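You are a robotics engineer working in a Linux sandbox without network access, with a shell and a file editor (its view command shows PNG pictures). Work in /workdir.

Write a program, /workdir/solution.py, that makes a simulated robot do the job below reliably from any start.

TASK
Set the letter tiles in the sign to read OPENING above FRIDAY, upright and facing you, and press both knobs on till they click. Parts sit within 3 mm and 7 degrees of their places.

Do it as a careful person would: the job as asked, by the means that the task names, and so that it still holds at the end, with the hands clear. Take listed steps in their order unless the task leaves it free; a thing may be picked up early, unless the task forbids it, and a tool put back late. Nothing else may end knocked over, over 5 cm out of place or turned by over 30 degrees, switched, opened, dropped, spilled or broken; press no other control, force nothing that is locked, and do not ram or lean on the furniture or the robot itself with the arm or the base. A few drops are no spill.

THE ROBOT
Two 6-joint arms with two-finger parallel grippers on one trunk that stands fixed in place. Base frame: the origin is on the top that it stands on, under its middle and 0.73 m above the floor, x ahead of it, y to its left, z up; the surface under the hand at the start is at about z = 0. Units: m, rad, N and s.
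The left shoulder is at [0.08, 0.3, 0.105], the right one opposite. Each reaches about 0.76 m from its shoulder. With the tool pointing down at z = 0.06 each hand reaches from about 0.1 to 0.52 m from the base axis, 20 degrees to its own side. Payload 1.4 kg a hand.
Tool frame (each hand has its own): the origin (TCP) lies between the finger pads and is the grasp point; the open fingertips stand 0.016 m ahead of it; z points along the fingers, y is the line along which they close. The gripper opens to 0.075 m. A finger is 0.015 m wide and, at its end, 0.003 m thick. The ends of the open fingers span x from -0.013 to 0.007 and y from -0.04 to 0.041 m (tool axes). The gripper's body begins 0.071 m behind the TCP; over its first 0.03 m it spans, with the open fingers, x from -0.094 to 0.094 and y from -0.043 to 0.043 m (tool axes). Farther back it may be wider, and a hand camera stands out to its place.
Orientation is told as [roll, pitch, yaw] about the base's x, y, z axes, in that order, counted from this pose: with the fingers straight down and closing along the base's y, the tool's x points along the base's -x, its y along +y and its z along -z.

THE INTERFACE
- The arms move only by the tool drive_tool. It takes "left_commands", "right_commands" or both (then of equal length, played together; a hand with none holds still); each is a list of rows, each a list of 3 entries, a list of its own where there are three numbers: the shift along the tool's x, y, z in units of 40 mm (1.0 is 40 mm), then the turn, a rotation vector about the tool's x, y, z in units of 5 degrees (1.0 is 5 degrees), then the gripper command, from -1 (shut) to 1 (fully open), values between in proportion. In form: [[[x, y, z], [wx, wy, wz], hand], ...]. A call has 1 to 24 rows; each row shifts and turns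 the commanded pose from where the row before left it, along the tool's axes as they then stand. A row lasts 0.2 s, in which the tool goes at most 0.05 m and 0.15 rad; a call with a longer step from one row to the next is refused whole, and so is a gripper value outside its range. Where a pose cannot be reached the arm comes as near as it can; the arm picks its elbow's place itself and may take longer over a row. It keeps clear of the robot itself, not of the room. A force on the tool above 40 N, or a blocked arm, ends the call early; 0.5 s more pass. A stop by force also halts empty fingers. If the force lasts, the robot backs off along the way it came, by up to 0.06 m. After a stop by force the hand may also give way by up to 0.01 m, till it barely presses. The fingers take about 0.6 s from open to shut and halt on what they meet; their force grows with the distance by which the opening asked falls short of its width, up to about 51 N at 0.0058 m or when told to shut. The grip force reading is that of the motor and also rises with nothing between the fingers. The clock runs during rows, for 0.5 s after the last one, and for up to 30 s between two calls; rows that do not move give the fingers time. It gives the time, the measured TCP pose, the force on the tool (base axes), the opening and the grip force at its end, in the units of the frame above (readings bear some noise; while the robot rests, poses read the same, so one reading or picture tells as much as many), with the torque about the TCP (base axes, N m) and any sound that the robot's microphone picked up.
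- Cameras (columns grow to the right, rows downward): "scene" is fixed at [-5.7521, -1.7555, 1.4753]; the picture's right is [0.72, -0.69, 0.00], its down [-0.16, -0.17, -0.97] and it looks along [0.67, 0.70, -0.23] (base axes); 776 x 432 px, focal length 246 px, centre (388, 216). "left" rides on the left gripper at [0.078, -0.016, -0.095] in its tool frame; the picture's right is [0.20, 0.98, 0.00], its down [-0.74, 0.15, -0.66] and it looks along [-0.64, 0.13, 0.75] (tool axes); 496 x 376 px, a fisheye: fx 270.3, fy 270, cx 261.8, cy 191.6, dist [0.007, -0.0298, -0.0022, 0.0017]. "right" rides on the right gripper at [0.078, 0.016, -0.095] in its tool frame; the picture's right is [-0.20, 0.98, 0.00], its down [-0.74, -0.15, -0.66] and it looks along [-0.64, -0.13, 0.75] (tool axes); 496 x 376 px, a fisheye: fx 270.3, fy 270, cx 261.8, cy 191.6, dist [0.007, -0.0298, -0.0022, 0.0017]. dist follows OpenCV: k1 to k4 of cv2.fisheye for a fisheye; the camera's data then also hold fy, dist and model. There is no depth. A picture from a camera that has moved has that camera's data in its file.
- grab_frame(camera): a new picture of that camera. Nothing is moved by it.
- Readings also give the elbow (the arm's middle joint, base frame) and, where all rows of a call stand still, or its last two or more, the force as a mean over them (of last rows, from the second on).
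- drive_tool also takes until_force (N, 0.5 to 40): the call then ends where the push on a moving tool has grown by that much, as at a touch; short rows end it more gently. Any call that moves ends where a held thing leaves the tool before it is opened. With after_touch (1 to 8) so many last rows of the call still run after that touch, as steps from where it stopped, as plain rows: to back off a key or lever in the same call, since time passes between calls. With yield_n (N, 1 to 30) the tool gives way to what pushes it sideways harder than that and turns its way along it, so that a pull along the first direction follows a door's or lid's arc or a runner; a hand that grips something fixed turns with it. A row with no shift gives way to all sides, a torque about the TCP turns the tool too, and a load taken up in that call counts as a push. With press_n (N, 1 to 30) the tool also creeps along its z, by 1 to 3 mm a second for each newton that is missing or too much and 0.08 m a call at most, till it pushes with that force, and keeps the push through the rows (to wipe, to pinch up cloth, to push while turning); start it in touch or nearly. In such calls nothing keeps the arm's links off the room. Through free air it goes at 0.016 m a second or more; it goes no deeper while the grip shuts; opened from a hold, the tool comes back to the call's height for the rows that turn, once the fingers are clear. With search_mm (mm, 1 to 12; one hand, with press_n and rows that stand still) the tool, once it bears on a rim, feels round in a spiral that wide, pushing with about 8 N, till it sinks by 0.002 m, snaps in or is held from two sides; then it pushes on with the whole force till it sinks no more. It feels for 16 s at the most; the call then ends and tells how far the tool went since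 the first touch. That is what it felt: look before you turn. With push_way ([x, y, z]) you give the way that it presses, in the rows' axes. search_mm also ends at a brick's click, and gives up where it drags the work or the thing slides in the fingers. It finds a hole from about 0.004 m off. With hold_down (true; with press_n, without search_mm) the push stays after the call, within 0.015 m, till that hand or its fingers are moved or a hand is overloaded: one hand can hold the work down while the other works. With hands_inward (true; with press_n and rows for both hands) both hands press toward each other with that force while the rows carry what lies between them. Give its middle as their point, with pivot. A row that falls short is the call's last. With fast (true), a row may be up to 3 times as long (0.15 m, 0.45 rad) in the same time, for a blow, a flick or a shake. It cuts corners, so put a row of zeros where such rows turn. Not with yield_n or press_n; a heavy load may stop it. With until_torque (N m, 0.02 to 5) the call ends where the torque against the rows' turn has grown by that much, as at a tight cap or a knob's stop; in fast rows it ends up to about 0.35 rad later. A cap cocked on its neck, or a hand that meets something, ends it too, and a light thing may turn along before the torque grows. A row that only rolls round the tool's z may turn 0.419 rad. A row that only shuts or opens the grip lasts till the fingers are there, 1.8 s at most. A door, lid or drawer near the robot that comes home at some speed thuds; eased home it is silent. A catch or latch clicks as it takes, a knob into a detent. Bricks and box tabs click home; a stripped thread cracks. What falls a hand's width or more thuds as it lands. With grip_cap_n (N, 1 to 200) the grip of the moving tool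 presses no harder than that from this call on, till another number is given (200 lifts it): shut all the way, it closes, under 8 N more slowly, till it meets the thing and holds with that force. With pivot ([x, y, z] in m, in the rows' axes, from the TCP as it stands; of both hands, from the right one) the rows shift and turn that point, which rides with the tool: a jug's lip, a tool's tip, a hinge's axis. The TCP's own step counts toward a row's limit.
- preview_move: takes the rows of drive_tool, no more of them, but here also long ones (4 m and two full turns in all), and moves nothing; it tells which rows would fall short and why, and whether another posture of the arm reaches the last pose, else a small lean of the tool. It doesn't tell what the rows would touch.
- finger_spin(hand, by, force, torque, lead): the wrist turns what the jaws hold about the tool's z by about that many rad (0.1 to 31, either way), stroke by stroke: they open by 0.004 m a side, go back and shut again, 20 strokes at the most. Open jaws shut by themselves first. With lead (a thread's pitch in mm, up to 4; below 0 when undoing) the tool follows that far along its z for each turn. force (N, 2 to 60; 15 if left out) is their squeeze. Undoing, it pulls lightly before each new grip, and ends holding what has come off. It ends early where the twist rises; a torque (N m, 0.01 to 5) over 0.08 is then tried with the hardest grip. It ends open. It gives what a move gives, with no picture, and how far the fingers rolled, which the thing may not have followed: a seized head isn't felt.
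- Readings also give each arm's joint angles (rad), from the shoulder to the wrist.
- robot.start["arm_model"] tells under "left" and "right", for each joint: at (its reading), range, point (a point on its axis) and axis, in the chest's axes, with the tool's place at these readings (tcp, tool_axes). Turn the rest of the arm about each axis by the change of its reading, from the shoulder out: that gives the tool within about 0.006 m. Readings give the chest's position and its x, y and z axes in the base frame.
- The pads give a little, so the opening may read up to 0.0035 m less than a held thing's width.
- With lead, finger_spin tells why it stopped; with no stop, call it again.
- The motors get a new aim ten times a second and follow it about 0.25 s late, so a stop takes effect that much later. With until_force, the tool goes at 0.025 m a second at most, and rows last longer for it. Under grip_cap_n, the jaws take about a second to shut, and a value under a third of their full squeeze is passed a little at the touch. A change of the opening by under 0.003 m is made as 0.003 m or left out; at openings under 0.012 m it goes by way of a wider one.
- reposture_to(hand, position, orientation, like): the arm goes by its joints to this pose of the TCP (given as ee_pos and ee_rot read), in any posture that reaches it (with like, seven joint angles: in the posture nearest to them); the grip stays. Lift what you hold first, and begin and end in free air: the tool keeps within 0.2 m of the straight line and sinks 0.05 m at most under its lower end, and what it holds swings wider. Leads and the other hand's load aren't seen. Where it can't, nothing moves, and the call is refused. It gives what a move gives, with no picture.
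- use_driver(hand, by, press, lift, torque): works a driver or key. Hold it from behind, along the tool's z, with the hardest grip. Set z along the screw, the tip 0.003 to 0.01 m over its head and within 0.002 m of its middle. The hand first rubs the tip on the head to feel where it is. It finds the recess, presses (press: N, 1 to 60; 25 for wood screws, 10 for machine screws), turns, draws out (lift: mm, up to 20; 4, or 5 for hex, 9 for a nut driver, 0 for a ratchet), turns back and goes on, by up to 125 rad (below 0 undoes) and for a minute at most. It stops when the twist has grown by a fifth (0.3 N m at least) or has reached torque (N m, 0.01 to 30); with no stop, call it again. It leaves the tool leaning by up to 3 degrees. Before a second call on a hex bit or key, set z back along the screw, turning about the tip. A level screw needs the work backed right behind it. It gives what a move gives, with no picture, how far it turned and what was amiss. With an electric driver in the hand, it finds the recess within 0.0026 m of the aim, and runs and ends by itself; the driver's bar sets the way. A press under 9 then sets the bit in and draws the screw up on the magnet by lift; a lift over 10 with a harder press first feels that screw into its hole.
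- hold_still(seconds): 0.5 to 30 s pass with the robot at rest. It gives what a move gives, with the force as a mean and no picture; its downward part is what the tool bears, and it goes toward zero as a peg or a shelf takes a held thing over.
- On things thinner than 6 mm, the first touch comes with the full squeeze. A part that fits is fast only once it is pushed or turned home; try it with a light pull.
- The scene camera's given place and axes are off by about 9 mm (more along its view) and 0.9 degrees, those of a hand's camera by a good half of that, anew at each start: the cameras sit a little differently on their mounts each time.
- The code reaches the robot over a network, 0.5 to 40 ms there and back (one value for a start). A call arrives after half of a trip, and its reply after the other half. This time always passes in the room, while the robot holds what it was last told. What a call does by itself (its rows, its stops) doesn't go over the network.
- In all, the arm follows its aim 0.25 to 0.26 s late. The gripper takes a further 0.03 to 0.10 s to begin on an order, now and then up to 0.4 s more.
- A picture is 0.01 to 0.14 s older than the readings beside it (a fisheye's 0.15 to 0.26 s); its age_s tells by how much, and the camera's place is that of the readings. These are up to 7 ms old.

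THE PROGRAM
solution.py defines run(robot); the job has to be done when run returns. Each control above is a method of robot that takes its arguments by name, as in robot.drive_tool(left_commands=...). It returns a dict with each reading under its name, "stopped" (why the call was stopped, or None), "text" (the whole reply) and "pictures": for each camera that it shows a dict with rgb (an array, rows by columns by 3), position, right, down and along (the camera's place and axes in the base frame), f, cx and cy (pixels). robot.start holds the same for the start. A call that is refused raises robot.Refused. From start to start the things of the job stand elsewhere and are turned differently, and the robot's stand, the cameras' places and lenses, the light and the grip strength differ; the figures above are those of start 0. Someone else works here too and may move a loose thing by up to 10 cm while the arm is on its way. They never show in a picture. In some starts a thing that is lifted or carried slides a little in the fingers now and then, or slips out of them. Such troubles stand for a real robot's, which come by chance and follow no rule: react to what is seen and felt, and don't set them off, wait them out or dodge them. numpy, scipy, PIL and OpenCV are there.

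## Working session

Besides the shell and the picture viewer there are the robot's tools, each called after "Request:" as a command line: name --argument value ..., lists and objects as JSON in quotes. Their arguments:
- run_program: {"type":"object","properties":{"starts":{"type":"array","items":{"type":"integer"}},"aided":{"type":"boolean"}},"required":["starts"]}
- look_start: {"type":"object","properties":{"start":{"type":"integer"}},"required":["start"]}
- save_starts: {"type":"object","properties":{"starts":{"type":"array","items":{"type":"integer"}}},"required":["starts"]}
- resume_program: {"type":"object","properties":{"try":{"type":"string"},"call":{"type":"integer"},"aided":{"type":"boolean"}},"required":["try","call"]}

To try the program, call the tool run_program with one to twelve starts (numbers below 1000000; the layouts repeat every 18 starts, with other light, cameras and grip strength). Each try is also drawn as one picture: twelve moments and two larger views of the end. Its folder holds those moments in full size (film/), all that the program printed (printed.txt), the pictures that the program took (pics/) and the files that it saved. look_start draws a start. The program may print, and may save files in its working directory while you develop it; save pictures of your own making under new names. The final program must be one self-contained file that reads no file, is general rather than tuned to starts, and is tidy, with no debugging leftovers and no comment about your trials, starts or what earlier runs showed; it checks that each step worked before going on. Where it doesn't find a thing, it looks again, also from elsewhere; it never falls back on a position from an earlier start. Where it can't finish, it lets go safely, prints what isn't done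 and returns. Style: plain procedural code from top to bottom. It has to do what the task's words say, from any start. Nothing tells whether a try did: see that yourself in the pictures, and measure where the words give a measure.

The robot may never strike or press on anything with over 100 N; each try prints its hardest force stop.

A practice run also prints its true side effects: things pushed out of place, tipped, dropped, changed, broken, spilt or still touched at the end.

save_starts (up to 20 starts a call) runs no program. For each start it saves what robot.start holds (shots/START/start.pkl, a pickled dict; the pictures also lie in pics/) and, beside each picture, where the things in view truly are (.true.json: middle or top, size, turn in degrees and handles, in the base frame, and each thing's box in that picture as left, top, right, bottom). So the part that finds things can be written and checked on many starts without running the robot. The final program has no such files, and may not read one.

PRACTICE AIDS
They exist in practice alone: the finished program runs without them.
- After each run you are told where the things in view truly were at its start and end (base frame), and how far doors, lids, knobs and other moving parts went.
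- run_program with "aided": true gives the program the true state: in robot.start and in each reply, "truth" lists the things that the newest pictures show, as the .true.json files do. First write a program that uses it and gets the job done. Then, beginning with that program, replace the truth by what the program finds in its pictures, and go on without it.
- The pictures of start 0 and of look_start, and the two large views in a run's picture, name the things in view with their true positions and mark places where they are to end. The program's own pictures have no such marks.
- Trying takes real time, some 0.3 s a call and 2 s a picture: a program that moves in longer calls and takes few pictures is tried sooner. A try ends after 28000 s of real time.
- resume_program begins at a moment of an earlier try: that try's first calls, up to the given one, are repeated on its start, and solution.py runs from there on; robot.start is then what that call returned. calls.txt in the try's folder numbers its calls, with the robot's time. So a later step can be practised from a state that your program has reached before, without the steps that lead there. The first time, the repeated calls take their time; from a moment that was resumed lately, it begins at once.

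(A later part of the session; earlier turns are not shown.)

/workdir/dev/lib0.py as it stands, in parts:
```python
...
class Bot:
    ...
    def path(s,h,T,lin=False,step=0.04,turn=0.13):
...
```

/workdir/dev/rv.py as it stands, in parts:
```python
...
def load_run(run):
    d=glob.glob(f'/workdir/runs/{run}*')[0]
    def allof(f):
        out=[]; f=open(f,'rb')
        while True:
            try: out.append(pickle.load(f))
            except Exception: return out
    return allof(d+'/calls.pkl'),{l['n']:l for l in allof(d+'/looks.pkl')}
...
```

Request:
run_program --starts '[36,37,38,39,41,42,44,45,46,48,51,52]' --aided true

```text
start 36: the program ran to its end; ended at 488 s after 357 calls; force stops 0; side effects: none; picture: runs/014_start36/film.png
truly, at the start (base frame, m): letter d tile middle [0.288, 0.147, 0.073], turned -115.0 degrees; letter y tile middle [0.438, -0.493, 0.073], turned -117.0 degrees; letter p tile middle [0.413, -0.541, 0.073], turned -117.0 degrees; letter i tile middle [0.364, -0.638, 0.073], turned -117.0 degrees; letter e tile middle [0.351, -0.509, 0.045], turned -117.0 degrees; letter f tile middle [0.326, -0.558, 0.045], turned -117.0 degrees; letter n tile middle [0.302, -0.606, 0.045], turned -117.0 degrees; sign knob middle [0.464, 0.139, 0.012], turned -102.0 degrees; sign knob middle [0.225, -0.204, 0.012], turned -161.0 degrees; tile holder middle [0.221, 0.089, 0.026], turned -115.0 degrees; tile holder middle [0.37, -0.549, 0.026], turned -117.0 degrees; sign drawing middle [0.642, 0.112, 0.133], turned -87.0 degrees; letter s tile middle [0.389, -0.589, 0.073], turned -117.0 degrees; letter carton middle [0.65, -0.6, 0.04], turned -84.0 degrees
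truly, at the end (base frame, m): letter d tile middle [0.28, -0.226, 0.045], turned -90.0 degrees; letter n tile middle [0.34, -0.2, 0.089], turned -91.0 degrees; letter a tile middle [0.28, -0.275, 0.045], turned -90.0 degrees; letter i tile middle [0.28, -0.176, 0.045], turned -90.0 degrees; letter r tile middle [0.28, -0.125, 0.045], turned -90.0 degrees; letter g tile middle [0.34, -0.349, 0.089], turned -90.0 degrees; letter o tile middle [0.34, -0.05, 0.089], turned -90.0 degrees; letter y tile middle [0.28, -0.324, 0.045], turned -90.0 degrees; letter p tile middle [0.34, -0.1, 0.089], turned -90.0 degrees; letter i tile middle [0.34, -0.249, 0.089], turned -89.0 degrees; letter e tile middle [0.34, -0.15, 0.089], turned -90.0 degrees; letter f tile middle [0.28, -0.074, 0.045], turned -90.0 degrees; letter n tile middle [0.34, -0.299, 0.089], turned -90.0 degrees; sign knob middle [0.225, -0.204, 0.012], turned -161.0 degrees; tile holder middle [0.37, -0.549, 0.026], turned -118.0 degrees; tile holder middle [0.221, 0.089, 0.026], turned -115.0 degrees
calls 357 real 1134 cpu 43

start 37: the program ran to its end; ended at 597 s after 484 calls; force stops 0; side effects: sign tile05 is still touched; picture: runs/014_start37/film.png
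truly, at the start (base frame, m): letter n tile middle [0.434, 0.341, 0.073], turned -124.0 degrees; letter a tile middle [0.409, 0.294, 0.073], turned -124.0 degrees; letter i tile middle [0.379, 0.249, 0.073], turned -124.0 degrees; letter r tile middle [0.411, 0.422, 0.045], turned -124.0 degrees; letter g tile middle [0.381, 0.377, 0.045], turned -124.0 degrees; letter o tile middle [0.351, 0.333, 0.045], turned -124.0 degrees; letter y tile middle [0.509, -0.243, 0.073], turned -117.0 degrees; letter p tile middle [0.485, -0.291, 0.073], turned -117.0 degrees; letter i tile middle [0.437, -0.388, 0.073], turned -117.0 degrees; letter e tile middle [0.423, -0.26, 0.045], turned -117.0 degrees; letter f tile middle [0.398, -0.308, 0.045], turned -117.0 degrees; letter n tile middle [0.374, -0.357, 0.045], turned -117.0 degrees; sign knob middle [0.427, 0.009, 0.012], turned -77.0 degrees; sign knob middle [0.237, -0.364, 0.012], turned -68.0 degrees; letter s tile middle [0.461, -0.34, 0.073], turned -117.0 degrees; tile holder middle [0.395, 0.336, 0.026], turned -124.0 degrees
truly, at the end (base frame, m): letter d tile middle [0.28, -0.026, 0.045], turned -91.0 degrees; letter n tile middle [0.34, -0.001, 0.089], turned -89.0 degrees; letter a tile middle [0.28, -0.075, 0.045], turned -89.0 degrees; letter i tile middle [0.28, 0.025, 0.045], turned -89.0 degrees; letter r tile middle [0.411, 0.422, 0.045], turned -123.0 degrees; letter g tile middle [0.341, -0.147, 0.163], turned -91.0 degrees; letter y tile middle [0.51, -0.243, 0.073], turned -117.0 degrees; letter p tile middle [0.34, 0.1, 0.089], turned -90.0 degrees; letter e tile middle [0.34, 0.049, 0.089], turned -90.0 degrees; letter f tile middle [0.28, 0.124, 0.045], turned -90.0 degrees; sign knob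 middle [0.427, 0.009, 0.012], turned -77.0 degrees; letter s tile middle [0.461, -0.34, 0.073], turned -117.0 degrees; tile holder middle [0.442, -0.3, 0.026], turned -117.0 degrees; tile holder middle [0.396, 0.335, 0.026], turned -123.0 degrees; sign drawing middle [0.63, 0.266, 0.133], turned -88.0 degrees; letter carton middle [0.65, -0.4, 0.04], turned -84.0 degrees
calls 484 real 1516 cpu 53

start 38: the program ran to its end; ended at 764 s after 622 calls; force stops 0; side effects: sign tile06 is still touched; picture: runs/014_start38/film.png
truly, at the start (base frame, m): letter d tile middle [0.301, 0.33, 0.073], turned -94.0 degrees; letter n tile middle [0.296, 0.275, 0.073], turned -95.0 degrees; letter a tile middle [0.292, 0.221, 0.073], turned -95.0 degrees; letter i tile middle [0.287, 0.168, 0.073], turned -95.0 degrees; letter r tile middle [0.23, 0.335, 0.045], turned -95.0 degrees; letter g tile middle [0.226, 0.281, 0.045], turned -95.0 degrees; letter o tile middle [0.222, 0.227, 0.045], turned -95.0 degrees; letter y tile middle [0.28, -0.401, 0.073], turned -80.0 degrees; letter p tile middle [0.289, -0.454, 0.073], turned -80.0 degrees; letter i tile middle [0.307, -0.56, 0.073], turned -80.0 degrees; letter e tile middle [0.22, -0.466, 0.045], turned -80.0 degrees; letter f tile middle [0.229, -0.519, 0.045], turned -80.0 degrees; letter n tile middle [0.238, -0.572, 0.045], turned -80.0 degrees; sign knob middle [0.334, 0.43, 0.012], turned -45.0 degrees; sign knob middle [0.461, -0.396, 0.012], turned 41.0 degrees; letter s tile middle [0.298, -0.507, 0.073], turned -80.0 degrees
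truly, at the end (base frame, m): letter d tile middle [0.28, -0.125, 0.045], turned -91.0 degrees; letter n tile middle [0.34, -0.099, 0.089], turned -90.0 degrees; letter a tile middle [0.28, -0.174, 0.045], turned -90.0 degrees; letter i tile middle [0.28, -0.075, 0.045], turned -90.0 degrees; letter r tile middle [0.28, -0.026, 0.045], turned -91.0 degrees; letter g tile middle [0.34, -0.249, 0.089], turned -90.0 degrees; letter o tile middle [0.337, 0.051, 0.157], turned -89.0 degrees; letter y tile middle [0.28, -0.224, 0.045], turned -90.0 degrees; letter p tile middle [0.34, -0.001, 0.089], turned -90.0 degrees; letter i tile middle [0.34, -0.15, 0.089], turned -90.0 degrees; letter e tile middle [0.34, -0.049, 0.089], turned -90.0 degrees; letter f tile middle [0.28, 0.026, 0.045], turned -90.0 degrees; letter n tile middle [0.34, -0.2, 0.089], turned -90.0 degrees; sign knob middle [0.461, -0.396, 0.012], turned 41.0 degrees; letter s tile middle [0.298, -0.507, 0.073], turned -81.0 degrees; tile holder middle [0.26, -0.486, 0.026], turned -81.0 degrees
calls 622 real 1774 cpu 62

start 39: the program ran to its end; ended at 612 s after 480 calls; force stops 0; side effects: none; picture: runs/014_start39/film.png
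truly, at the start (base frame, m): letter d tile middle [0.291, 0.331, 0.073], turned -98.0 degrees; letter n tile middle [0.283, 0.277, 0.073], turned -98.0 degrees; letter a tile middle [0.275, 0.224, 0.073], turned -98.0 degrees; letter i tile middle [0.267, 0.17, 0.073], turned -98.0 degrees; letter r tile middle [0.222, 0.341, 0.045], turned -98.0 degrees; letter g tile middle [0.214, 0.288, 0.045], turned -98.0 degrees; letter o tile middle [0.206, 0.234, 0.045], turned -98.0 degrees; letter y tile middle [0.373, -0.424, 0.073], turned -117.0 degrees; letter p tile middle [0.349, -0.472, 0.073], turned -117.0 degrees; letter i tile middle [0.301, -0.569, 0.073], turned -117.0 degrees; letter e tile middle [0.286, -0.441, 0.045], turned -117.0 degrees; letter f tile middle [0.262, -0.489, 0.045], turned -117.0 degrees; letter n tile middle [0.238, -0.538, 0.045], turned -117.0 degrees; sign knob middle [0.44, 0.229, 0.012], turned -144.0 degrees; sign knob middle [0.443, -0.408, 0.012], turned -93.0 degrees; letter s tile middle [0.325, -0.521, 0.073], turned -117.0 degrees
truly, at the end (base frame, m): letter d tile middle [0.28, -0.126, 0.045], turned -90.0 degrees; letter n tile middle [0.34, -0.1, 0.089], turned -89.0 degrees; letter a tile middle [0.28, -0.175, 0.045], turned -90.0 degrees; letter i tile middle [0.28, -0.076, 0.045], turned -90.0 degrees; letter r tile middle [0.28, -0.025, 0.045], turned -90.0 degrees; letter g tile middle [0.34, -0.25, 0.089], turned -90.0 degrees; letter o tile middle [0.34, 0.049, 0.089], turned -90.0 degrees; letter y tile middle [0.28, -0.225, 0.045], turned -90.0 degrees; letter p tile middle [0.34, 0.0, 0.089], turned -90.0 degrees; letter i tile middle [0.34, -0.15, 0.089], turned -91.0 degrees; letter e tile middle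 [0.34, -0.049, 0.089], turned -90.0 degrees; letter f tile middle [0.28, 0.025, 0.045], turned -91.0 degrees; letter n tile middle [0.34, -0.2, 0.089], turned -90.0 degrees; sign knob middle [0.44, 0.229, 0.012], turned -144.0 degrees; sign knob middle [0.443, -0.408, 0.012], turned -93.0 degrees; tile holder middle [0.248, 0.255, 0.026], turned -99.0 degrees
calls 480 real 1457 cpu 52

start 41: the program ran to its end; ended at 966 s after 826 calls; force stops 0; side effects: none; picture: runs/014_start41/film.png
truly, at the start (base frame, m): letter d tile middle [0.274, 0.311, 0.073], turned -105.0 degrees; letter n tile middle [0.26, 0.259, 0.073], turned -105.0 degrees; letter a tile middle [0.246, 0.207, 0.073], turned -105.0 degrees; letter i tile middle [0.232, 0.155, 0.073], turned -105.0 degrees; letter r tile middle [0.207, 0.329, 0.045], turned -105.0 degrees; letter g tile middle [0.193, 0.277, 0.045], turned -105.0 degrees; letter o tile middle [0.178, 0.225, 0.045], turned -105.0 degrees; letter y tile middle [0.324, -0.368, 0.073], turned -76.0 degrees; letter i tile middle [0.364, -0.525, 0.073], turned -76.0 degrees; letter e tile middle [0.27, -0.437, 0.045], turned -76.0 degrees; letter f tile middle [0.283, -0.49, 0.045], turned -76.0 degrees; letter n tile middle [0.296, -0.542, 0.045], turned -76.0 degrees; sign knob middle [0.375, -0.611, 0.012], turned -100.0 degrees; tile holder middle [0.219, 0.242, 0.026], turned -105.0 degrees; letter s tile middle [0.351, -0.473, 0.073], turned -77.0 degrees; tile holder middle [0.31, -0.455, 0.026], turned -76.0 degrees
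truly, at the end (base frame, m): letter d tile middle [0.28, -0.125, 0.045], turned -90.0 degrees; letter n tile middle [0.34, -0.1, 0.089], turned -89.0 degrees; letter a tile middle [0.28, -0.175, 0.045], turned -90.0 degrees; letter i tile middle [0.28, -0.075, 0.045], turned -90.0 degrees; letter r tile middle [0.28, -0.025, 0.045], turned -91.0 degrees; letter g tile middle [0.34, -0.249, 0.089], turned -90.0 degrees; letter o tile middle [0.34, 0.049, 0.089], turned -89.0 degrees; letter y tile middle [0.28, -0.225, 0.045], turned -90.0 degrees; letter p tile middle [0.34, 0.0, 0.089], turned -91.0 degrees; letter i tile middle [0.34, -0.151, 0.089], turned -91.0 degrees; letter e tile middle [0.34, -0.05, 0.089], turned -91.0 degrees; letter f tile middle [0.28, 0.025, 0.045], turned -89.0 degrees; letter n tile middle [0.34, -0.201, 0.089], turned -90.0 degrees; sign knob middle [0.223, -0.024, 0.012], turned -122.0 degrees; sign knob middle [0.375, -0.611, 0.012], turned -100.0 degrees; sign drawing middle [0.498, 0.155, 0.133], turned -73.0 degrees
calls 826 real 2311 cpu 77

start 42: the program ran to its end; ended at 440 s after 340 calls; force stops 0; side effects: sign tile00 is still touched; picture: runs/014_start42/film.png
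truly, at the start (base frame, m): letter d tile middle [0.291, 0.66, 0.073], turned -94.0 degrees; letter n tile middle [0.287, 0.606, 0.073], turned -94.0 degrees; letter a tile middle [0.283, 0.552, 0.073], turned -94.0 degrees; letter i tile middle [0.279, 0.498, 0.073], turned -94.0 degrees; letter r tile middle [0.221, 0.665, 0.045], turned -94.0 degrees; letter g tile middle [0.217, 0.611, 0.045], turned -94.0 degrees; letter o tile middle [0.213, 0.557, 0.045], turned -94.0 degrees; letter y tile middle [0.481, -0.127, 0.073], turned -125.0 degrees; letter p tile middle [0.45, -0.171, 0.073], turned -125.0 degrees; letter i tile middle [0.387, -0.259, 0.073], turned -125.0 degrees; letter e tile middle [0.392, -0.131, 0.045], turned -125.0 degrees; letter f tile middle [0.361, -0.175, 0.045], turned -125.0 degrees; letter n tile middle [0.33, -0.219, 0.045], turned -125.0 degrees; sign knob middle [0.414, 0.401, 0.012], turned 21.0 degrees; sign knob middle [0.417, 0.173, 0.012], turned 41.0 degrees; letter s tile middle [0.418, -0.215, 0.073], turned -125.0 degrees
truly, at the end (base frame, m): letter d tile middle [0.282, 0.175, 0.182], turned -90.0 degrees; letter n tile middle [0.34, 0.2, 0.089], turned -90.0 degrees; letter a tile middle [0.28, 0.125, 0.045], turned -90.0 degrees; letter i tile middle [0.28, 0.224, 0.045], turned -90.0 degrees; letter r tile middle [0.28, 0.276, 0.045], turned -90.0 degrees; letter g tile middle [0.34, 0.05, 0.089], turned -90.0 degrees; letter o tile middle [0.34, 0.35, 0.089], turned -91.0 degrees; letter y tile middle [0.481, -0.127, 0.073], turned -125.0 degrees; letter p tile middle [0.45, -0.172, 0.073], turned -125.0 degrees; letter i tile middle [0.34, 0.15, 0.089], turned -90.0 degrees; letter e tile middle [0.34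, 0.25, 0.089], turned -90.0 degrees; letter f tile middle [0.362, -0.176, 0.045], turned -125.0 degrees; letter n tile middle [0.332, -0.22, 0.045], turned -124.0 degrees; sign knob middle [0.414, 0.401, 0.012], turned 21.0 degrees; sign knob middle [0.417, 0.173, 0.012], turned 41.0 degrees; letter s tile middle [0.42, -0.216, 0.073], turned -125.0 degrees
calls 340 real 1077 cpu 40

start 44: the program ran to its end; ended at 465 s after 379 calls; force stops 0; side effects: sign tile14 is still touched; picture: runs/014_start44/film.png
truly, at the start (base frame, m): letter d tile middle [0.295, 0.146, 0.073], turned -120.0 degrees; letter n tile middle [0.267, 0.099, 0.073], turned -120.0 degrees; letter a tile middle [0.24, 0.053, 0.073], turned -120.0 degrees; letter i tile middle [0.213, 0.006, 0.073], turned -120.0 degrees; letter r tile middle [0.234, 0.181, 0.045], turned -120.0 degrees; letter g tile middle [0.207, 0.135, 0.045], turned -120.0 degrees; letter o tile middle [0.18, 0.088, 0.045], turned -120.0 degrees; letter y tile middle [0.342, -0.473, 0.073], turned -101.0 degrees; letter p tile middle [0.332, -0.526, 0.073], turned -101.0 degrees; letter i tile middle [0.31, -0.631, 0.073], turned -101.0 degrees; letter e tile middle [0.263, -0.512, 0.045], turned -101.0 degrees; letter f tile middle [0.252, -0.565, 0.045], turned -101.0 degrees; letter n tile middle [0.242, -0.618, 0.045], turned -101.0 degrees; sign knob middle [0.338, 0.294, 0.012], turned -133.0 degrees; sign knob middle [0.352, -0.641, 0.012], turned -84.0 degrees; sign drawing middle [0.542, 0.146, 0.133], turned -97.0 degrees
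truly, at the end (base frame, m): letter d tile middle [0.295, 0.146, 0.073], turned -120.0 degrees; letter n tile middle [0.34, -0.2, 0.089], turned -91.0 degrees; letter a tile middle [0.24, 0.053, 0.073], turned -120.0 degrees; letter i tile middle [0.28, -0.176, 0.045], turned -90.0 degrees; letter r tile middle [0.234, 0.181, 0.045], turned -120.0 degrees; letter g tile middle [0.207, 0.135, 0.045], turned -120.0 degrees; letter o tile middle [0.34, -0.05, 0.089], turned -90.0 degrees; letter y tile middle [0.28, -0.325, 0.045], turned -90.0 degrees; letter p tile middle [0.34, -0.1, 0.089], turned -90.0 degrees; letter i tile middle [0.34, -0.251, 0.089], turned -90.0 degrees; letter e tile middle [0.337, -0.152, 0.16], turned -89.0 degrees; letter f tile middle [0.28, -0.076, 0.045], turned -91.0 degrees; letter n tile middle [0.34, -0.3, 0.089], turned -90.0 degrees; sign knob middle [0.338, 0.294, 0.012], turned -133.0 degrees; tile holder middle [0.223, 0.094, 0.026], turned -120.0 degrees; sign drawing middle [0.542, 0.146, 0.133], turned -97.0 degrees
calls 379 real 1207 cpu 45

start 45: the program ran to its end; ended at 557 s after 420 calls; force stops 0; side effects: none; picture: runs/014_start45/film.png
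truly, at the start (base frame, m): letter d tile middle [0.407, 0.202, 0.073], turned -108.0 degrees; letter n tile middle [0.39, 0.151, 0.073], turned -108.0 degrees; letter a tile middle [0.374, 0.099, 0.073], turned -108.0 degrees; letter i tile middle [0.357, 0.048, 0.073], turned -108.0 degrees; letter r tile middle [0.341, 0.224, 0.045], turned -108.0 degrees; letter g tile middle [0.324, 0.172, 0.045], turned -108.0 degrees; letter o tile middle [0.307, 0.121, 0.045], turned -108.0 degrees; letter y tile middle [0.394, -0.501, 0.073], turned -119.0 degrees; letter p tile middle [0.367, -0.548, 0.073], turned -119.0 degrees; letter i tile middle [0.315, -0.642, 0.073], turned -119.0 degrees; letter e tile middle [0.306, -0.514, 0.045], turned -119.0 degrees; letter f tile middle [0.28, -0.561, 0.045], turned -119.0 degrees; letter n tile middle [0.254, -0.608, 0.045], turned -119.0 degrees; sign knob middle [0.224, -0.115, 0.012], turned 44.0 degrees; sign knob middle [0.377, -0.319, 0.012], turned 20.0 degrees; tile holder middle [0.349, 0.136, 0.026], turned -108.0 degrees
truly, at the end (base frame, m): letter d tile middle [0.28, -0.226, 0.045], turned -90.0 degrees; letter n tile middle [0.34, -0.199, 0.089], turned -90.0 degrees; letter a tile middle [0.28, -0.275, 0.045], turned -90.0 degrees; letter i tile middle [0.34, -0.251, 0.089], turned -91.0 degrees; letter r tile middle [0.28, -0.125, 0.045], turned -91.0 degrees; letter g tile middle [0.34, -0.349, 0.089], turned -90.0 degrees; letter o tile middle [0.34, -0.051, 0.089], turned -90.0 degrees; letter y tile middle [0.28, -0.325, 0.045], turned -90.0 degrees; letter p tile middle [0.34, -0.099, 0.089], turned -90.0 degrees; letter i tile middle [0.28, -0.175, 0.045], turned -90.0 degrees; letter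 e tile middle [0.34, -0.151, 0.089], turned -90.0 degrees; letter f tile middle [0.28, -0.076, 0.045], turned -89.0 degrees; letter n tile middle [0.34, -0.301, 0.089], turned -90.0 degrees; sign knob middle [0.224, -0.115, 0.012], turned 44.0 degrees; letter s tile middle [0.341, -0.595, 0.073], turned -119.0 degrees; tile holder middle [0.349, 0.136, 0.026], turned -109.0 degrees
calls 420 real 1309 cpu 48

start 46: the program ran to its end; ended at 837 s after 667 calls; force stops 0; side effects: sign tile05 is still touched; picture: runs/014_start46/film.png
truly, at the start (base frame, m): letter d tile middle [0.318, 0.28, 0.073], turned -127.0 degrees; letter n tile middle [0.285, 0.237, 0.073], turned -127.0 degrees; letter a tile middle [0.253, 0.194, 0.073], turned -127.0 degrees; letter i tile middle [0.22, 0.151, 0.073], turned -127.0 degrees; letter r tile middle [0.262, 0.322, 0.045], turned -127.0 degrees; letter g tile middle [0.23, 0.279, 0.045], turned -127.0 degrees; letter o tile middle [0.197, 0.236, 0.045], turned -127.0 degrees; letter y tile middle [0.261, -0.458, 0.073], turned -70.0 degrees; letter p tile middle [0.279, -0.509, 0.073], turned -70.0 degrees; letter i tile middle [0.316, -0.61, 0.073], turned -70.0 degrees; letter e tile middle [0.214, -0.533, 0.045], turned -70.0 degrees; letter f tile middle [0.232, -0.583, 0.045], turned -70.0 degrees; letter n tile middle [0.25, -0.634, 0.045], turned -70.0 degrees; sign knob middle [0.429, 0.025, 0.012], turned 14.0 degrees; sign knob middle [0.398, -0.255, 0.012], turned 114.0 degrees; tile holder middle [0.241, 0.236, 0.026], turned -127.0 degrees
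truly, at the end (base frame, m): letter d tile middle [0.28, -0.175, 0.045], turned -90.0 degrees; letter n tile middle [0.34, -0.151, 0.089], turned -90.0 degrees; letter a tile middle [0.28, -0.225, 0.045], turned -90.0 degrees; letter i tile middle [0.28, -0.125, 0.045], turned -90.0 degrees; letter r tile middle [0.28, -0.076, 0.045], turned -90.0 degrees; letter g tile middle [0.346, -0.299, 0.169], turned -90.0 degrees; letter o tile middle [0.34, 0.0, 0.089], turned -90.0 degrees; letter y tile middle [0.28, -0.275, 0.045], turned -90.0 degrees; letter p tile middle [0.34, -0.05, 0.089], turned -91.0 degrees; letter i tile middle [0.34, -0.199, 0.089], turned -90.0 degrees; letter e tile middle [0.34, -0.1, 0.089], turned -90.0 degrees; letter f tile middle [0.28, -0.026, 0.045], turned -90.0 degrees; letter n tile middle [0.34, -0.25, 0.089], turned -90.0 degrees; sign knob middle [0.429, 0.025, 0.012], turned 14.0 degrees; sign knob middle [0.398, -0.255, 0.012], turned 114.0 degrees; tile holder middle [0.243, 0.234, 0.026], turned -127.0 degrees
calls 667 real 1960 cpu 65

start 48: the program ran to its end; ended at 540 s after 444 calls; force stops 0; side effects: sign tile16 is still touched; picture: runs/014_start48/film.png
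truly, at the start (base frame, m): letter d tile middle [0.381, 0.195, 0.073], turned -111.0 degrees; letter n tile middle [0.362, 0.144, 0.073], turned -111.0 degrees; letter a tile middle [0.342, 0.094, 0.073], turned -111.0 degrees; letter i tile middle [0.323, 0.043, 0.073], turned -111.0 degrees; letter r tile middle [0.316, 0.22, 0.045], turned -111.0 degrees; letter g tile middle [0.296, 0.169, 0.045], turned -111.0 degrees; letter o tile middle [0.277, 0.119, 0.045], turned -111.0 degrees; letter y tile middle [0.214, -0.452, 0.073], turned -88.0 degrees; letter p tile middle [0.216, -0.506, 0.073], turned -88.0 degrees; letter i tile middle [0.219, -0.614, 0.073], turned -88.0 degrees; letter e tile middle [0.146, -0.508, 0.045], turned -88.0 degrees; letter f tile middle [0.147, -0.562, 0.045], turned -88.0 degrees; letter n tile middle [0.149, -0.616, 0.045], turned -88.0 degrees; sign knob middle [0.213, 0.315, 0.012], turned 16.0 degrees; sign knob middle [0.324, -0.438, 0.012], turned 101.0 degrees; sign drawing middle [0.538, 0.148, 0.133], turned -94.0 degrees
truly, at the end (base frame, m): letter d tile middle [0.381, 0.195, 0.073], turned -111.0 degrees; letter n tile middle [0.362, 0.144, 0.073], turned -111.0 degrees; letter a tile middle [0.342, 0.094, 0.073], turned -111.0 degrees; letter i tile middle [0.323, 0.043, 0.073], turned -111.0 degrees; letter r tile middle [0.316, 0.22, 0.045], turned -111.0 degrees; letter g tile middle [0.296, 0.169, 0.045], turned -111.0 degrees; letter o tile middle [0.277, 0.119, 0.045], turned -111.0 degrees; letter y tile middle [0.214, -0.452, 0.073], turned -88.0 degrees; letter p tile middle [0.24, -0.099, 0.089], turned -90.0 degrees; letter i tile middle [0.219, -0.614, 0.073], turned -88.0 degrees; letter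 e tile middle [0.24, -0.151, 0.089], turned -90.0 degrees; letter f tile middle [0.18, -0.075, 0.045], turned -91.0 degrees; letter n tile middle [0.243, -0.302, 0.168], turned -91.0 degrees; sign knob middle [0.213, 0.315, 0.012], turned 16.0 degrees; sign knob middle [0.324, -0.438, 0.012], turned 101.0 degrees; letter s tile middle [0.217, -0.56, 0.073], turned -88.0 degrees
calls 444 real 1305 cpu 46

start 51: the program ran to its end; ended at 675 s after 496 calls; force stops 0; side effects: none; picture: runs/014_start51/film.png
truly, at the start (base frame, m): letter d tile middle [0.302, 0.658, 0.073], turned -92.0 degrees; letter n tile middle [0.301, 0.604, 0.073], turned -92.0 degrees; letter a tile middle [0.299, 0.55, 0.073], turned -92.0 degrees; letter i tile middle [0.297, 0.497, 0.073], turned -92.0 degrees; letter r tile middle [0.232, 0.661, 0.045], turned -92.0 degrees; letter g tile middle [0.231, 0.607, 0.045], turned -92.0 degrees; letter o tile middle [0.229, 0.553, 0.045], turned -92.0 degrees; letter y tile middle [0.279, -0.076, 0.073], turned -67.0 degrees; letter p tile middle [0.3, -0.126, 0.073], turned -67.0 degrees; letter i tile middle [0.342, -0.225, 0.073], turned -67.0 degrees; letter e tile middle [0.235, -0.153, 0.045], turned -67.0 degrees; letter f tile middle [0.256, -0.203, 0.045], turned -67.0 degrees; letter n tile middle [0.277, -0.252, 0.045], turned -67.0 degrees; sign knob middle [0.445, 0.213, 0.012], turned -138.0 degrees; sign knob middle [0.472, -0.062, 0.012], turned -108.0 degrees; letter s tile middle [0.321, -0.175, 0.073], turned -67.0 degrees
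truly, at the end (base frame, m): letter d tile middle [0.28, 0.175, 0.045], turned -90.0 degrees; letter n tile middle [0.34, 0.199, 0.089], turned -90.0 degrees; letter a tile middle [0.28, 0.125, 0.045], turned -90.0 degrees; letter i tile middle [0.28, 0.225, 0.045], turned -90.0 degrees; letter r tile middle [0.28, 0.274, 0.045], turned -90.0 degrees; letter g tile middle [0.34, 0.05, 0.089], turned -90.0 degrees; letter o tile middle [0.34, 0.35, 0.089], turned -90.0 degrees; letter y tile middle [0.28, 0.075, 0.045], turned -90.0 degrees; letter p tile middle [0.34, 0.299, 0.089], turned -90.0 degrees; letter e tile middle [0.34, 0.25, 0.089], turned -90.0 degrees; letter f tile middle [0.28, 0.325, 0.045], turned -90.0 degrees; letter n tile middle [0.34, 0.1, 0.089], turned -90.0 degrees; sign knob middle [0.445, 0.213, 0.012], turned -138.0 degrees; sign knob middle [0.472, -0.062, 0.012], turned -108.0 degrees; tile holder middle [0.278, -0.164, 0.026], turned -67.0 degrees; letter s tile middle [0.321, -0.175, 0.073], turned -67.0 degrees
calls 496 real 1493 cpu 51

start 52: the program ran to its end; ended at 310 s after 269 calls; force stops 0; side effects: sign tile01 is still touched; picture: runs/014_start52/film.png
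truly, at the start (base frame, m): letter d tile middle [0.402, 0.428, 0.073], turned -82.0 degrees; letter n tile middle [0.409, 0.374, 0.073], turned -82.0 degrees; letter a tile middle [0.417, 0.321, 0.073], turned -82.0 degrees; letter i tile middle [0.424, 0.268, 0.073], turned -82.0 degrees; letter r tile middle [0.333, 0.418, 0.045], turned -82.0 degrees; letter g tile middle [0.34, 0.365, 0.045], turned -82.0 degrees; letter o tile middle [0.347, 0.311, 0.045], turned -82.0 degrees; letter y tile middle [0.509, -0.196, 0.073], turned -126.0 degrees; letter p tile middle [0.477, -0.24, 0.073], turned -126.0 degrees; letter i tile middle [0.41, -0.325, 0.073], turned -126.0 degrees; letter e tile middle [0.421, -0.199, 0.045], turned -126.0 degrees; letter f tile middle [0.389, -0.243, 0.045], turned -126.0 degrees; letter n tile middle [0.358, -0.287, 0.045], turned -126.0 degrees; sign knob middle [0.344, 0.497, 0.012], turned -140.0 degrees; sign knob middle [0.313, 0.008, 0.024], turned -5.0 degrees; letter s tile middle [0.446, -0.284, 0.073], turned -126.0 degrees
truly, at the end (base frame, m): letter n tile middle [0.338, 0.0, 0.162], turned -91.0 degrees; letter a tile middle [0.417, 0.321, 0.073], turned -82.0 degrees; letter i tile middle [0.424, 0.268, 0.073], turned -82.0 degrees; letter g tile middle [0.34, 0.365, 0.045], turned -82.0 degrees; letter o tile middle [0.347, 0.311, 0.045], turned -82.0 degrees; letter y tile middle [0.51, -0.197, 0.073], turned -126.0 degrees; letter p tile middle [0.34, 0.1, 0.089], turned -90.0 degrees; letter i tile middle [0.41, -0.325, 0.073], turned -126.0 degrees; letter e tile middle [0.34, 0.05, 0.089], turned -89.0 degrees; letter f tile middle [0.28, 0.125, 0.045], turned -90.0 degrees; letter n tile middle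 [0.358, -0.287, 0.045], turned -126.0 degrees; sign knob middle [0.313, 0.008, 0.024], turned -5.0 degrees; letter s tile middle [0.446, -0.284, 0.073], turned -126.0 degrees; tile holder middle [0.434, -0.242, 0.026], turned -126.0 degrees; tile holder middle [0.378, 0.343, 0.026], turned -82.0 degrees; letter carton middle [0.65, -0.4, 0.04], turned -84.0 degrees
calls 269 real 836 cpu 36
```

```bash
cd /workdir; for d in runs/014_*; do echo "== $d $(grep -c ' to .* with the' $d/log.txt) hops"; grep -E "letters|TROUBLE|REPLY|Trace|REFUSED" $d/log.txt | cut -c1-170; done
```

```text
== runs/014_start36 14 hops
  42 letters DNAIRGOYP-IEFN [0.84 0.90 0.86 0.98 0.78 0.86 0.89 0.93 0.86 0.85 0.99 0.71 0.79 0.90]
 139 TROUBLE tile I is not gripped
 169 TROUBLE tile I is not down in slot sign 1.5
== runs/014_start37 13 hops
  42 letters DNAIRGOYP-IEFN [0.82 0.88 0.85 0.99 0.79 0.86 0.89 0.93 0.81 0.81 0.97 0.71 0.79 0.90]
  67 TROUBLE tile I is not down in slot sign 2.3
 391 TROUBLE tile G does not go into slot sign 1.7
 438 TROUBLE tile G does not go into slot sign 1.7
 481 TROUBLE tile G does not go into slot sign 1.7
== runs/014_start38 18 hops
  44 letters DNAIRGOYP-IEFN [0.84 0.88 0.83 0.98 0.78 0.84 0.88 0.93 0.80 0.84 0.97 0.72 0.79 0.90]
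 302 TROUBLE tile I does not go into slot sign 1.5
 342 TROUBLE the left fixture is not seen where it was
 533 TROUBLE tile O is not down in slot sign 1.1
 576 TROUBLE tile O is not down in slot sign 1.1
 619 TROUBLE tile O is not down in slot sign 1.1
== runs/014_start39 14 hops
  44 letters DNAIRGOYP-IEFN [0.82 0.89 0.84 0.98 0.78 0.83 0.87 0.92 0.81 0.80 0.98 0.72 0.79 0.89]
 222 TROUBLE tile D does not pass its neighbours
 324 TROUBLE tile G is not down in slot sign 2.2
 345 TROUBLE tile G is not down in slot sign 2.2
== runs/014_start41 17 hops
  46 letters DNAIRGOYP-IEFN [0.81 0.89 0.84 0.90 0.78 0.82 0.85 0.94 0.81 0.86 0.98 0.72 0.80 0.90]
 117 TROUBLE tile P does not go into slot sign 2.6
 378 TROUBLE tile A is not down in slot sign 2.5
 534 TROUBLE tile G does not go into slot sign 2.2
 580 TROUBLE tile G does not go into slot sign 2.2
 743 TROUBLE tile O does not go into slot sign 1.1
 786 TROUBLE tile O does not go into slot sign 1.1
== runs/014_start42 12 hops
  42 letters DNAIRGOYP-IEFN [0.81 0.84 0.81 0.97 0.80 0.85 0.88 0.94 0.80 0.85 0.99 0.71 0.79 0.90]
 220 TROUBLE tile E is not down in slot sign 2.6
 332 TROUBLE the left arm does not reach slot sign 2.4
 335 TROUBLE the left arm does not reach slot sign 2.4
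 338 TROUBLE the left arm does not reach slot sign 2.4
== runs/014_start44 11 hops
  44 letters DNAIRGOYP-IEFN [0.83 0.89 0.84 0.83 0.78 0.85 0.90 0.94 0.83 0.86 0.96 0.72 0.79 0.90]
 296 TROUBLE tile E does not pass its neighbours
 336 TROUBLE tile E does not go into slot sign 1.3
 376 TROUBLE tile E is not down in slot sign 1.3
== runs/014_start45 15 hops
  44 letters DNAIRGOYP-IEFN [0.83 0.85 0.82 0.99 0.79 0.86 0.90 0.94 0.84 0.84 0.98 0.72 0.78 0.90]
 324 TROUBLE tile G is not down in slot sign 2.2
== runs/014_start46 20 hops
  42 letters DNAIRGOYP-IEFN [0.84 0.89 0.82 0.98 0.79 0.85 0.89 0.95 0.83 0.84 0.97 0.71 0.79 0.91]
 576 TROUBLE tile G does not go into slot sign 1.7
 620 TROUBLE tile G does not go into slot sign 1.7
 664 TROUBLE tile G does not go into slot sign 1.7
== runs/014_start48 7 hops
  44 letters DNAIRGOYP-IEFN [0.80 0.88 0.79 0.99 0.80 0.85 0.89 0.94 0.84 0.81 0.97 0.72 0.79 0.91]
 139 TROUBLE tile P does not go into slot sign 1.2
 339 TROUBLE tile N is not down in slot sign 1.6
 387 TROUBLE tile N is not down in slot sign 1.6
 441 TROUBLE tile N does not go into slot sign 1.6
== runs/014_start51 18 hops
  44 letters DNAIRGOYP-IEFN [0.82 0.91 0.76 0.98 0.81 0.86 0.89 0.94 0.85 0.84 0.98 0.72 0.79 0.90]
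 436 TROUBLE tile F is not down in slot sign 2.6
== runs/014_start52 4 hops
  44 letters DNAIRGOYP-IEFN [0.85 0.88 0.81 0.98 0.80 0.85 0.89 0.75 0.82 0.85 0.97 0.73 0.82 0.90]
 167 TROUBLE tile N does not go into slot sign 1.4
 218 TROUBLE tile N does not go into slot sign 1.4
 266 TROUBLE tile N does not go into slot sign 1.4
```

```bash
cd /workdir; sed -n '/^ *3[0-4][0-9] tile G/,/TROUBLE/p' runs/014_start37/log.txt | cut -c1-190 | head -60; python3 - <<'E'
import sys; sys.path.insert(0,'/workdir/dev')
from rv import *
calls,looks=load_run('014_start37')
l=looks[max(looks)]; print([t for t in l['truth'] if 'g tile' in t['name']])
import collections
T=collections.defaultdict(list)
for a,b in zip(calls,calls[1:]):
    if isinstance(b[2],dict): T[b[0]].append(b[2]['real'])
for k,v in T.items(): print(k,len(v),np.mean(v),np.sum(v))
E
```

```text
 300 tile G: left 2.2 to left 1.4 with the left hand (1, 10) 1.00
 303 pick left tile G [-0.2 1.6 2.0] 0.89 0.46 [0.08 0.14 -0.48]
 305 pick left tile G [1.2 0.8 -0.5] 0.80 0.36
 310 seat left tile G left 1.4 [-1.9 -2.7 80.2] [-2.0 0.2 -0.0] 0.70 0.97 0.31 0.37 [-1.8 -0.2 -0.1] [0.3 -1.8 -1.6]
 312 seat left tile G left 1.4 [-2.0 -0.3 16.7] [0.46 0.08 0.13] 0.70 0.99 0.34 0.34 [0.37 0.03 -0.03] [-0.07 0.50 -0.15]
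 313    nudge [0.00 0.51 -0.00 -0.35 0.00 0.64] [0.1 1.2 0.3 -0.3 0.1 1.1] [0.3 0.4 0.8 -1.0 0.7 0.3]
 313   aimed [-1.9 -0.6 10.0] [0.2 0.8 1.2] [-0.30 0.40 0.80]
 314    nudge [0.00 -0.75 -0.00 -0.31 0.00 -0.48] [0.0 -1.1 -0.1 -0.2 0.1 -0.4] [0.3 -1.5 0.9 -1.1 0.7 -0.8]
 314   aimed [0.2 0.6 15.3] [0.72 -0.24 0.98] [2.4 0.3 0.4]
 315    nudge [0.1 1.8 -0.0 -0.3 0.0 -0.8] [0.4 2.3 0.2 -0.3 0.1 -0.9] [0.4 0.5 0.7 -1.0 0.5 -0.5]
 315   aimed [-1.2 -1.2 3.5] [0.0 1.8 -0.3] [-0.80 0.60 0.90]
 316    nudge [0.00 0.82 0.00 -0.48 0.15 0.00] [0.00 0.80 0.00 -0.17 0.23 0.00] [0.4 0.8 0.7 -1.3 0.9 -0.5]
 316   aimed [-1.5 -0.4 -0.5] [-0.0 2.4 -0.3] [-1.9 0.2 3.1]
 317 seat left tile G left 1.4 [0.0 -0.4 -1.2] [0.0 2.2 -0.4] 0.71 0.91 0.34 0.35 [1.2 0.1 -0.1] [-0.1 1.1 -0.3]
 320 left tile G [0.17 -0.25 -0.47] [-0.02 0.30 0.21] 0.84
 320 tile G: left 1.4 to sign 2.2 with the left hand (-1, 0) 1.05
 323 pick left tile G [-5.5 -4.1 -1.8] 0.61 0.27 [-0.16 0.21 -0.52]
 325 pick left tile G [1.9 -4.4 0.3] 0.49 0.24
 326    nudge [0.59 0.00 0.00 -0.83 0.00 0.49] [1.1 0.0 0.2 -0.9 0.0 0.7] [0.49 0.71 0.96 -0.93 0.73 0.64]
 326 pick left tile G [-0.9 -0.3 1.1] 0.49 0.24
 331 seat left tile G sign 2.2 [2.6 -2.5 79.5] [-0.45 -0.33 -0.29] 0.66 0.90 0.32 0.31 [-0.07 -0.01 0.00] [0.01 -0.03 -0.03]
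 334 seat left tile G sign 2.2 [-0.8 1.2 20.8] [0.39 0.07 0.15] 0.51 0.90 0.26 0.22 [6.8 0.1 0.0] [-0.2 5.0 2.9]
 335    nudge [0.00 0.40 -0.00 -0.40 0.00 0.16] [0.00 0.40 0.29 -0.29 0.00 0.17] [0.5 0.8 1.0 -1.1 1.0 0.7]
 335   aimed [-1.3 1.8 17.6] [0.69 0.32 0.28] [0.0 1.4 -0.5]
 336    nudge [0.00 -0.24 0.00 -0.37 0.00 0.00] [0.00 -0.63 -0.11 -0.63 0.00 0.00] [0.5 -1.4 1.1 -0.8 1.0 0.7]
 336   aimed [1.5 -1.7 19.8] [-0.20 -0.41 0.27] [3.2 -2.3 1.3]
 337    nudge [0.00 0.00 0.39 0.00 0.00 0.00] [0.00 -0.17 0.92 -0.17 0.00 0.00] [0.5 -1.3 0.7 -0.6 1.0 0.7]
 337   aimed [-1.0 1.4 17.0] [0.21 -0.08 0.28] [1.7 -2.0 0.1]
 338    nudge [0.0 1.2 -0.0 -0.6 0.0 0.1] [0.1 1.4 0.1 -0.5 0.2 0.2] [0.4 0.8 0.6 -1.1 0.8 0.5]
 338   aimed [-1.1 1.2 10.6] [0.93 0.29 0.38] [-0.60 -0.50 0.20]
 339    nudge [0.0 -0.0 2.6 -3.3 0.0 0.0] [0.0 0.2 2.2 -2.5 0.0 0.0] [0.4 0.6 1.5 -1.7 0.8 0.5]
 339   aimed [-1.3 1.6 -0.3] [0.87 0.24 0.38] [0.6 -1.8 6.3]
 340 seat left tile G sign 2.2 [0.1 8.7 1.8] [10.4 0.0 0.5] 0.11 0.95 0.12 0.16 [9.3 0.0 -0.0] [0.1 8.2 2.0]
 343 left tile G [0.08 0.01 -0.35] [0.00 0.53 0.58] 0.99
 343 tile G: sign 2.2 to sign 1.7 with the right hand (1, 10) 1.01
 346 pick right tile G [-2.0 -0.5 1.8] 0.99 0.30 [-0.1 0.4 1.5]
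 348 pick right tile G [-1.0 0.3 1.2] 0.87 0.17
 353 seat right tile G sign 1.7 [-2.2 -1.0 77.0] [-0.56 0.85 -0.08] 0.80 0.81 0.25 0.26 [0.59 -0.01 -0.12] [-0.2 -1.2 1.8]
 355 seat right tile G sign 1.7 [-1.0 -4.4 18.2] [-2.5 -0.2 -0.2] 0.65 0.87 0.22 0.26 [-2.6 -0.1 -0.1] [-0.1 -3.7 -0.4]
 356    nudge [0.00 -0.12 0.00 -0.57 -0.84 0.00] [-0.11 0.00 0.00 -0.69 -0.80 0.23] [-0.5 -1.5 0.7 -0.9 -0.9 0.6]
 356   aimed [0.6 -0.5 18.1] [-1.5 -0.3 -0.5] [1.7 1.5 0.8]
 357    nudge [0.0 1.4 0.0 0.0 -0.3 -0.7] [-0.23 0.57 -0.06 0.23 -0.40 -0.74] [-0.2 1.9 0.7 -1.1 -0.8 -0.9]
 357   aimed [0.2 -1.4 15.3] [-1.5 0.4 -0.2] [-4.1 -1.0 5.6]
 358    nudge [0.00 -0.65 0.00 -0.00 -0.36 -0.22] [0.00 -0.57 -0.11 -0.29 -0.52 -0.46] [-0.2 -1.5 0.8 -0.8 -0.7 -0.5]
 358   aimed [1.7 1.6 18.7] [-0.57 -0.24 0.32] [1.6 3.0 0.5]
 359 seat right tile G sign 1.7 [2.7 2.6 18.8] [-0.62 -0.10 0.48] 0.78 0.87 0.27 0.27 [0.04 0.01 0.01] [0.01 0.22 -0.11]
 360    nudge [-0.17 -0.63 0.78 0.00 0.00 0.00] [-0.3 -0.9 1.2 -0.2 -0.1 -0.1] [-0.5 -1.1 0.6 -0.6 -0.7 -0.4]
 360   aimed [-0.6 -0.2 18.2] [-0.58 -0.07 0.45] [2.6 2.0 0.7]
 361    nudge [0.0 1.5 0.0 -0.3 0.0 0.0] [-0.11 0.57 0.11 -0.11 -0.11 0.00] [-0.4 1.9 0.5 -1.2 -0.6 -0.4]
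 361   aimed [-0.8 -0.8 14.8] [-0.75 0.50 0.29] [-3.4 -0.8 5.8]
 362    nudge [0.00 -0.76 0.00 -0.00 -0.11 -0.49] [0.00 -0.80 -0.11 -0.40 -0.29 -0.63] [-0.4 -1.3 0.6 -0.8 -0.7 -0.7]
 362   aimed [2.0 1.8 19.5] [0.13 -0.63 0.91] [2.2 1.5 0.2]
 363 seat right tile G sign 1.7 [1.9 1.8 19.3] [0.08 -0.61 0.87] 0.78 0.82 0.28 0.28 [-0.00 0.01 0.01] [0.01 0.11 -0.08]
 364    nudge [-0.16 -0.20 0.39 0.00 0.00 0.76] [-0.17 -0.06 0.29 -0.06 0.00 0.80] [-0.5 -1.5 1.0 -0.7 -0.7 0.9]
 364   aimed [0.7 0.6 18.3] [-0.00 -0.34 0.15] [1.9 1.2 0.3]
 365    nudge [0.0 1.5 0.0 0.0 0.0 0.0] [-0.11 0.29 0.23 -0.11 -0.11 0.00] [-0.4 2.2 0.7 -0.6 -0.6 0.9]
 365   aimed [0.2 -0.1 15.8] [-0.08 0.06 0.02] [-1.9 -0.8 6.5]
 366    nudge [0.00 -0.51 0.00 0.00 0.00 0.48] [0.00 -0.63 0.00 0.11 0.11 0.74] [-0.4 -1.3 0.7 -0.7 -0.7 0.5]
 366   aimed [-0.5 -0.6 19.1] [0.07 -0.28 -0.75] [2.2 1.4 0.4]
 367 seat right tile G sign 1.7 [0.4 -0.5 19.4] [0.00 -0.44 -0.69] 0.76 0.84 0.29 0.29 [-0.06 -0.00 -0.00] [-0.00 -0.05 -0.01]
[{'name': 'letter g tile', 'centre': [0.341, -0.147, 0.163], 'size': [0.044, 0.009, 0.066], 'yaw': -91.0, 'tilt': 3, 'foot_top_z': [0.13, 0.197]}]
drive_tool 321 3.441562568658609 1104.7415845394135
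reposture_to 2 1.1837966442108154 2.367593288421631
grab_frame 161 2.1211641086554676 341.5074214935303
```

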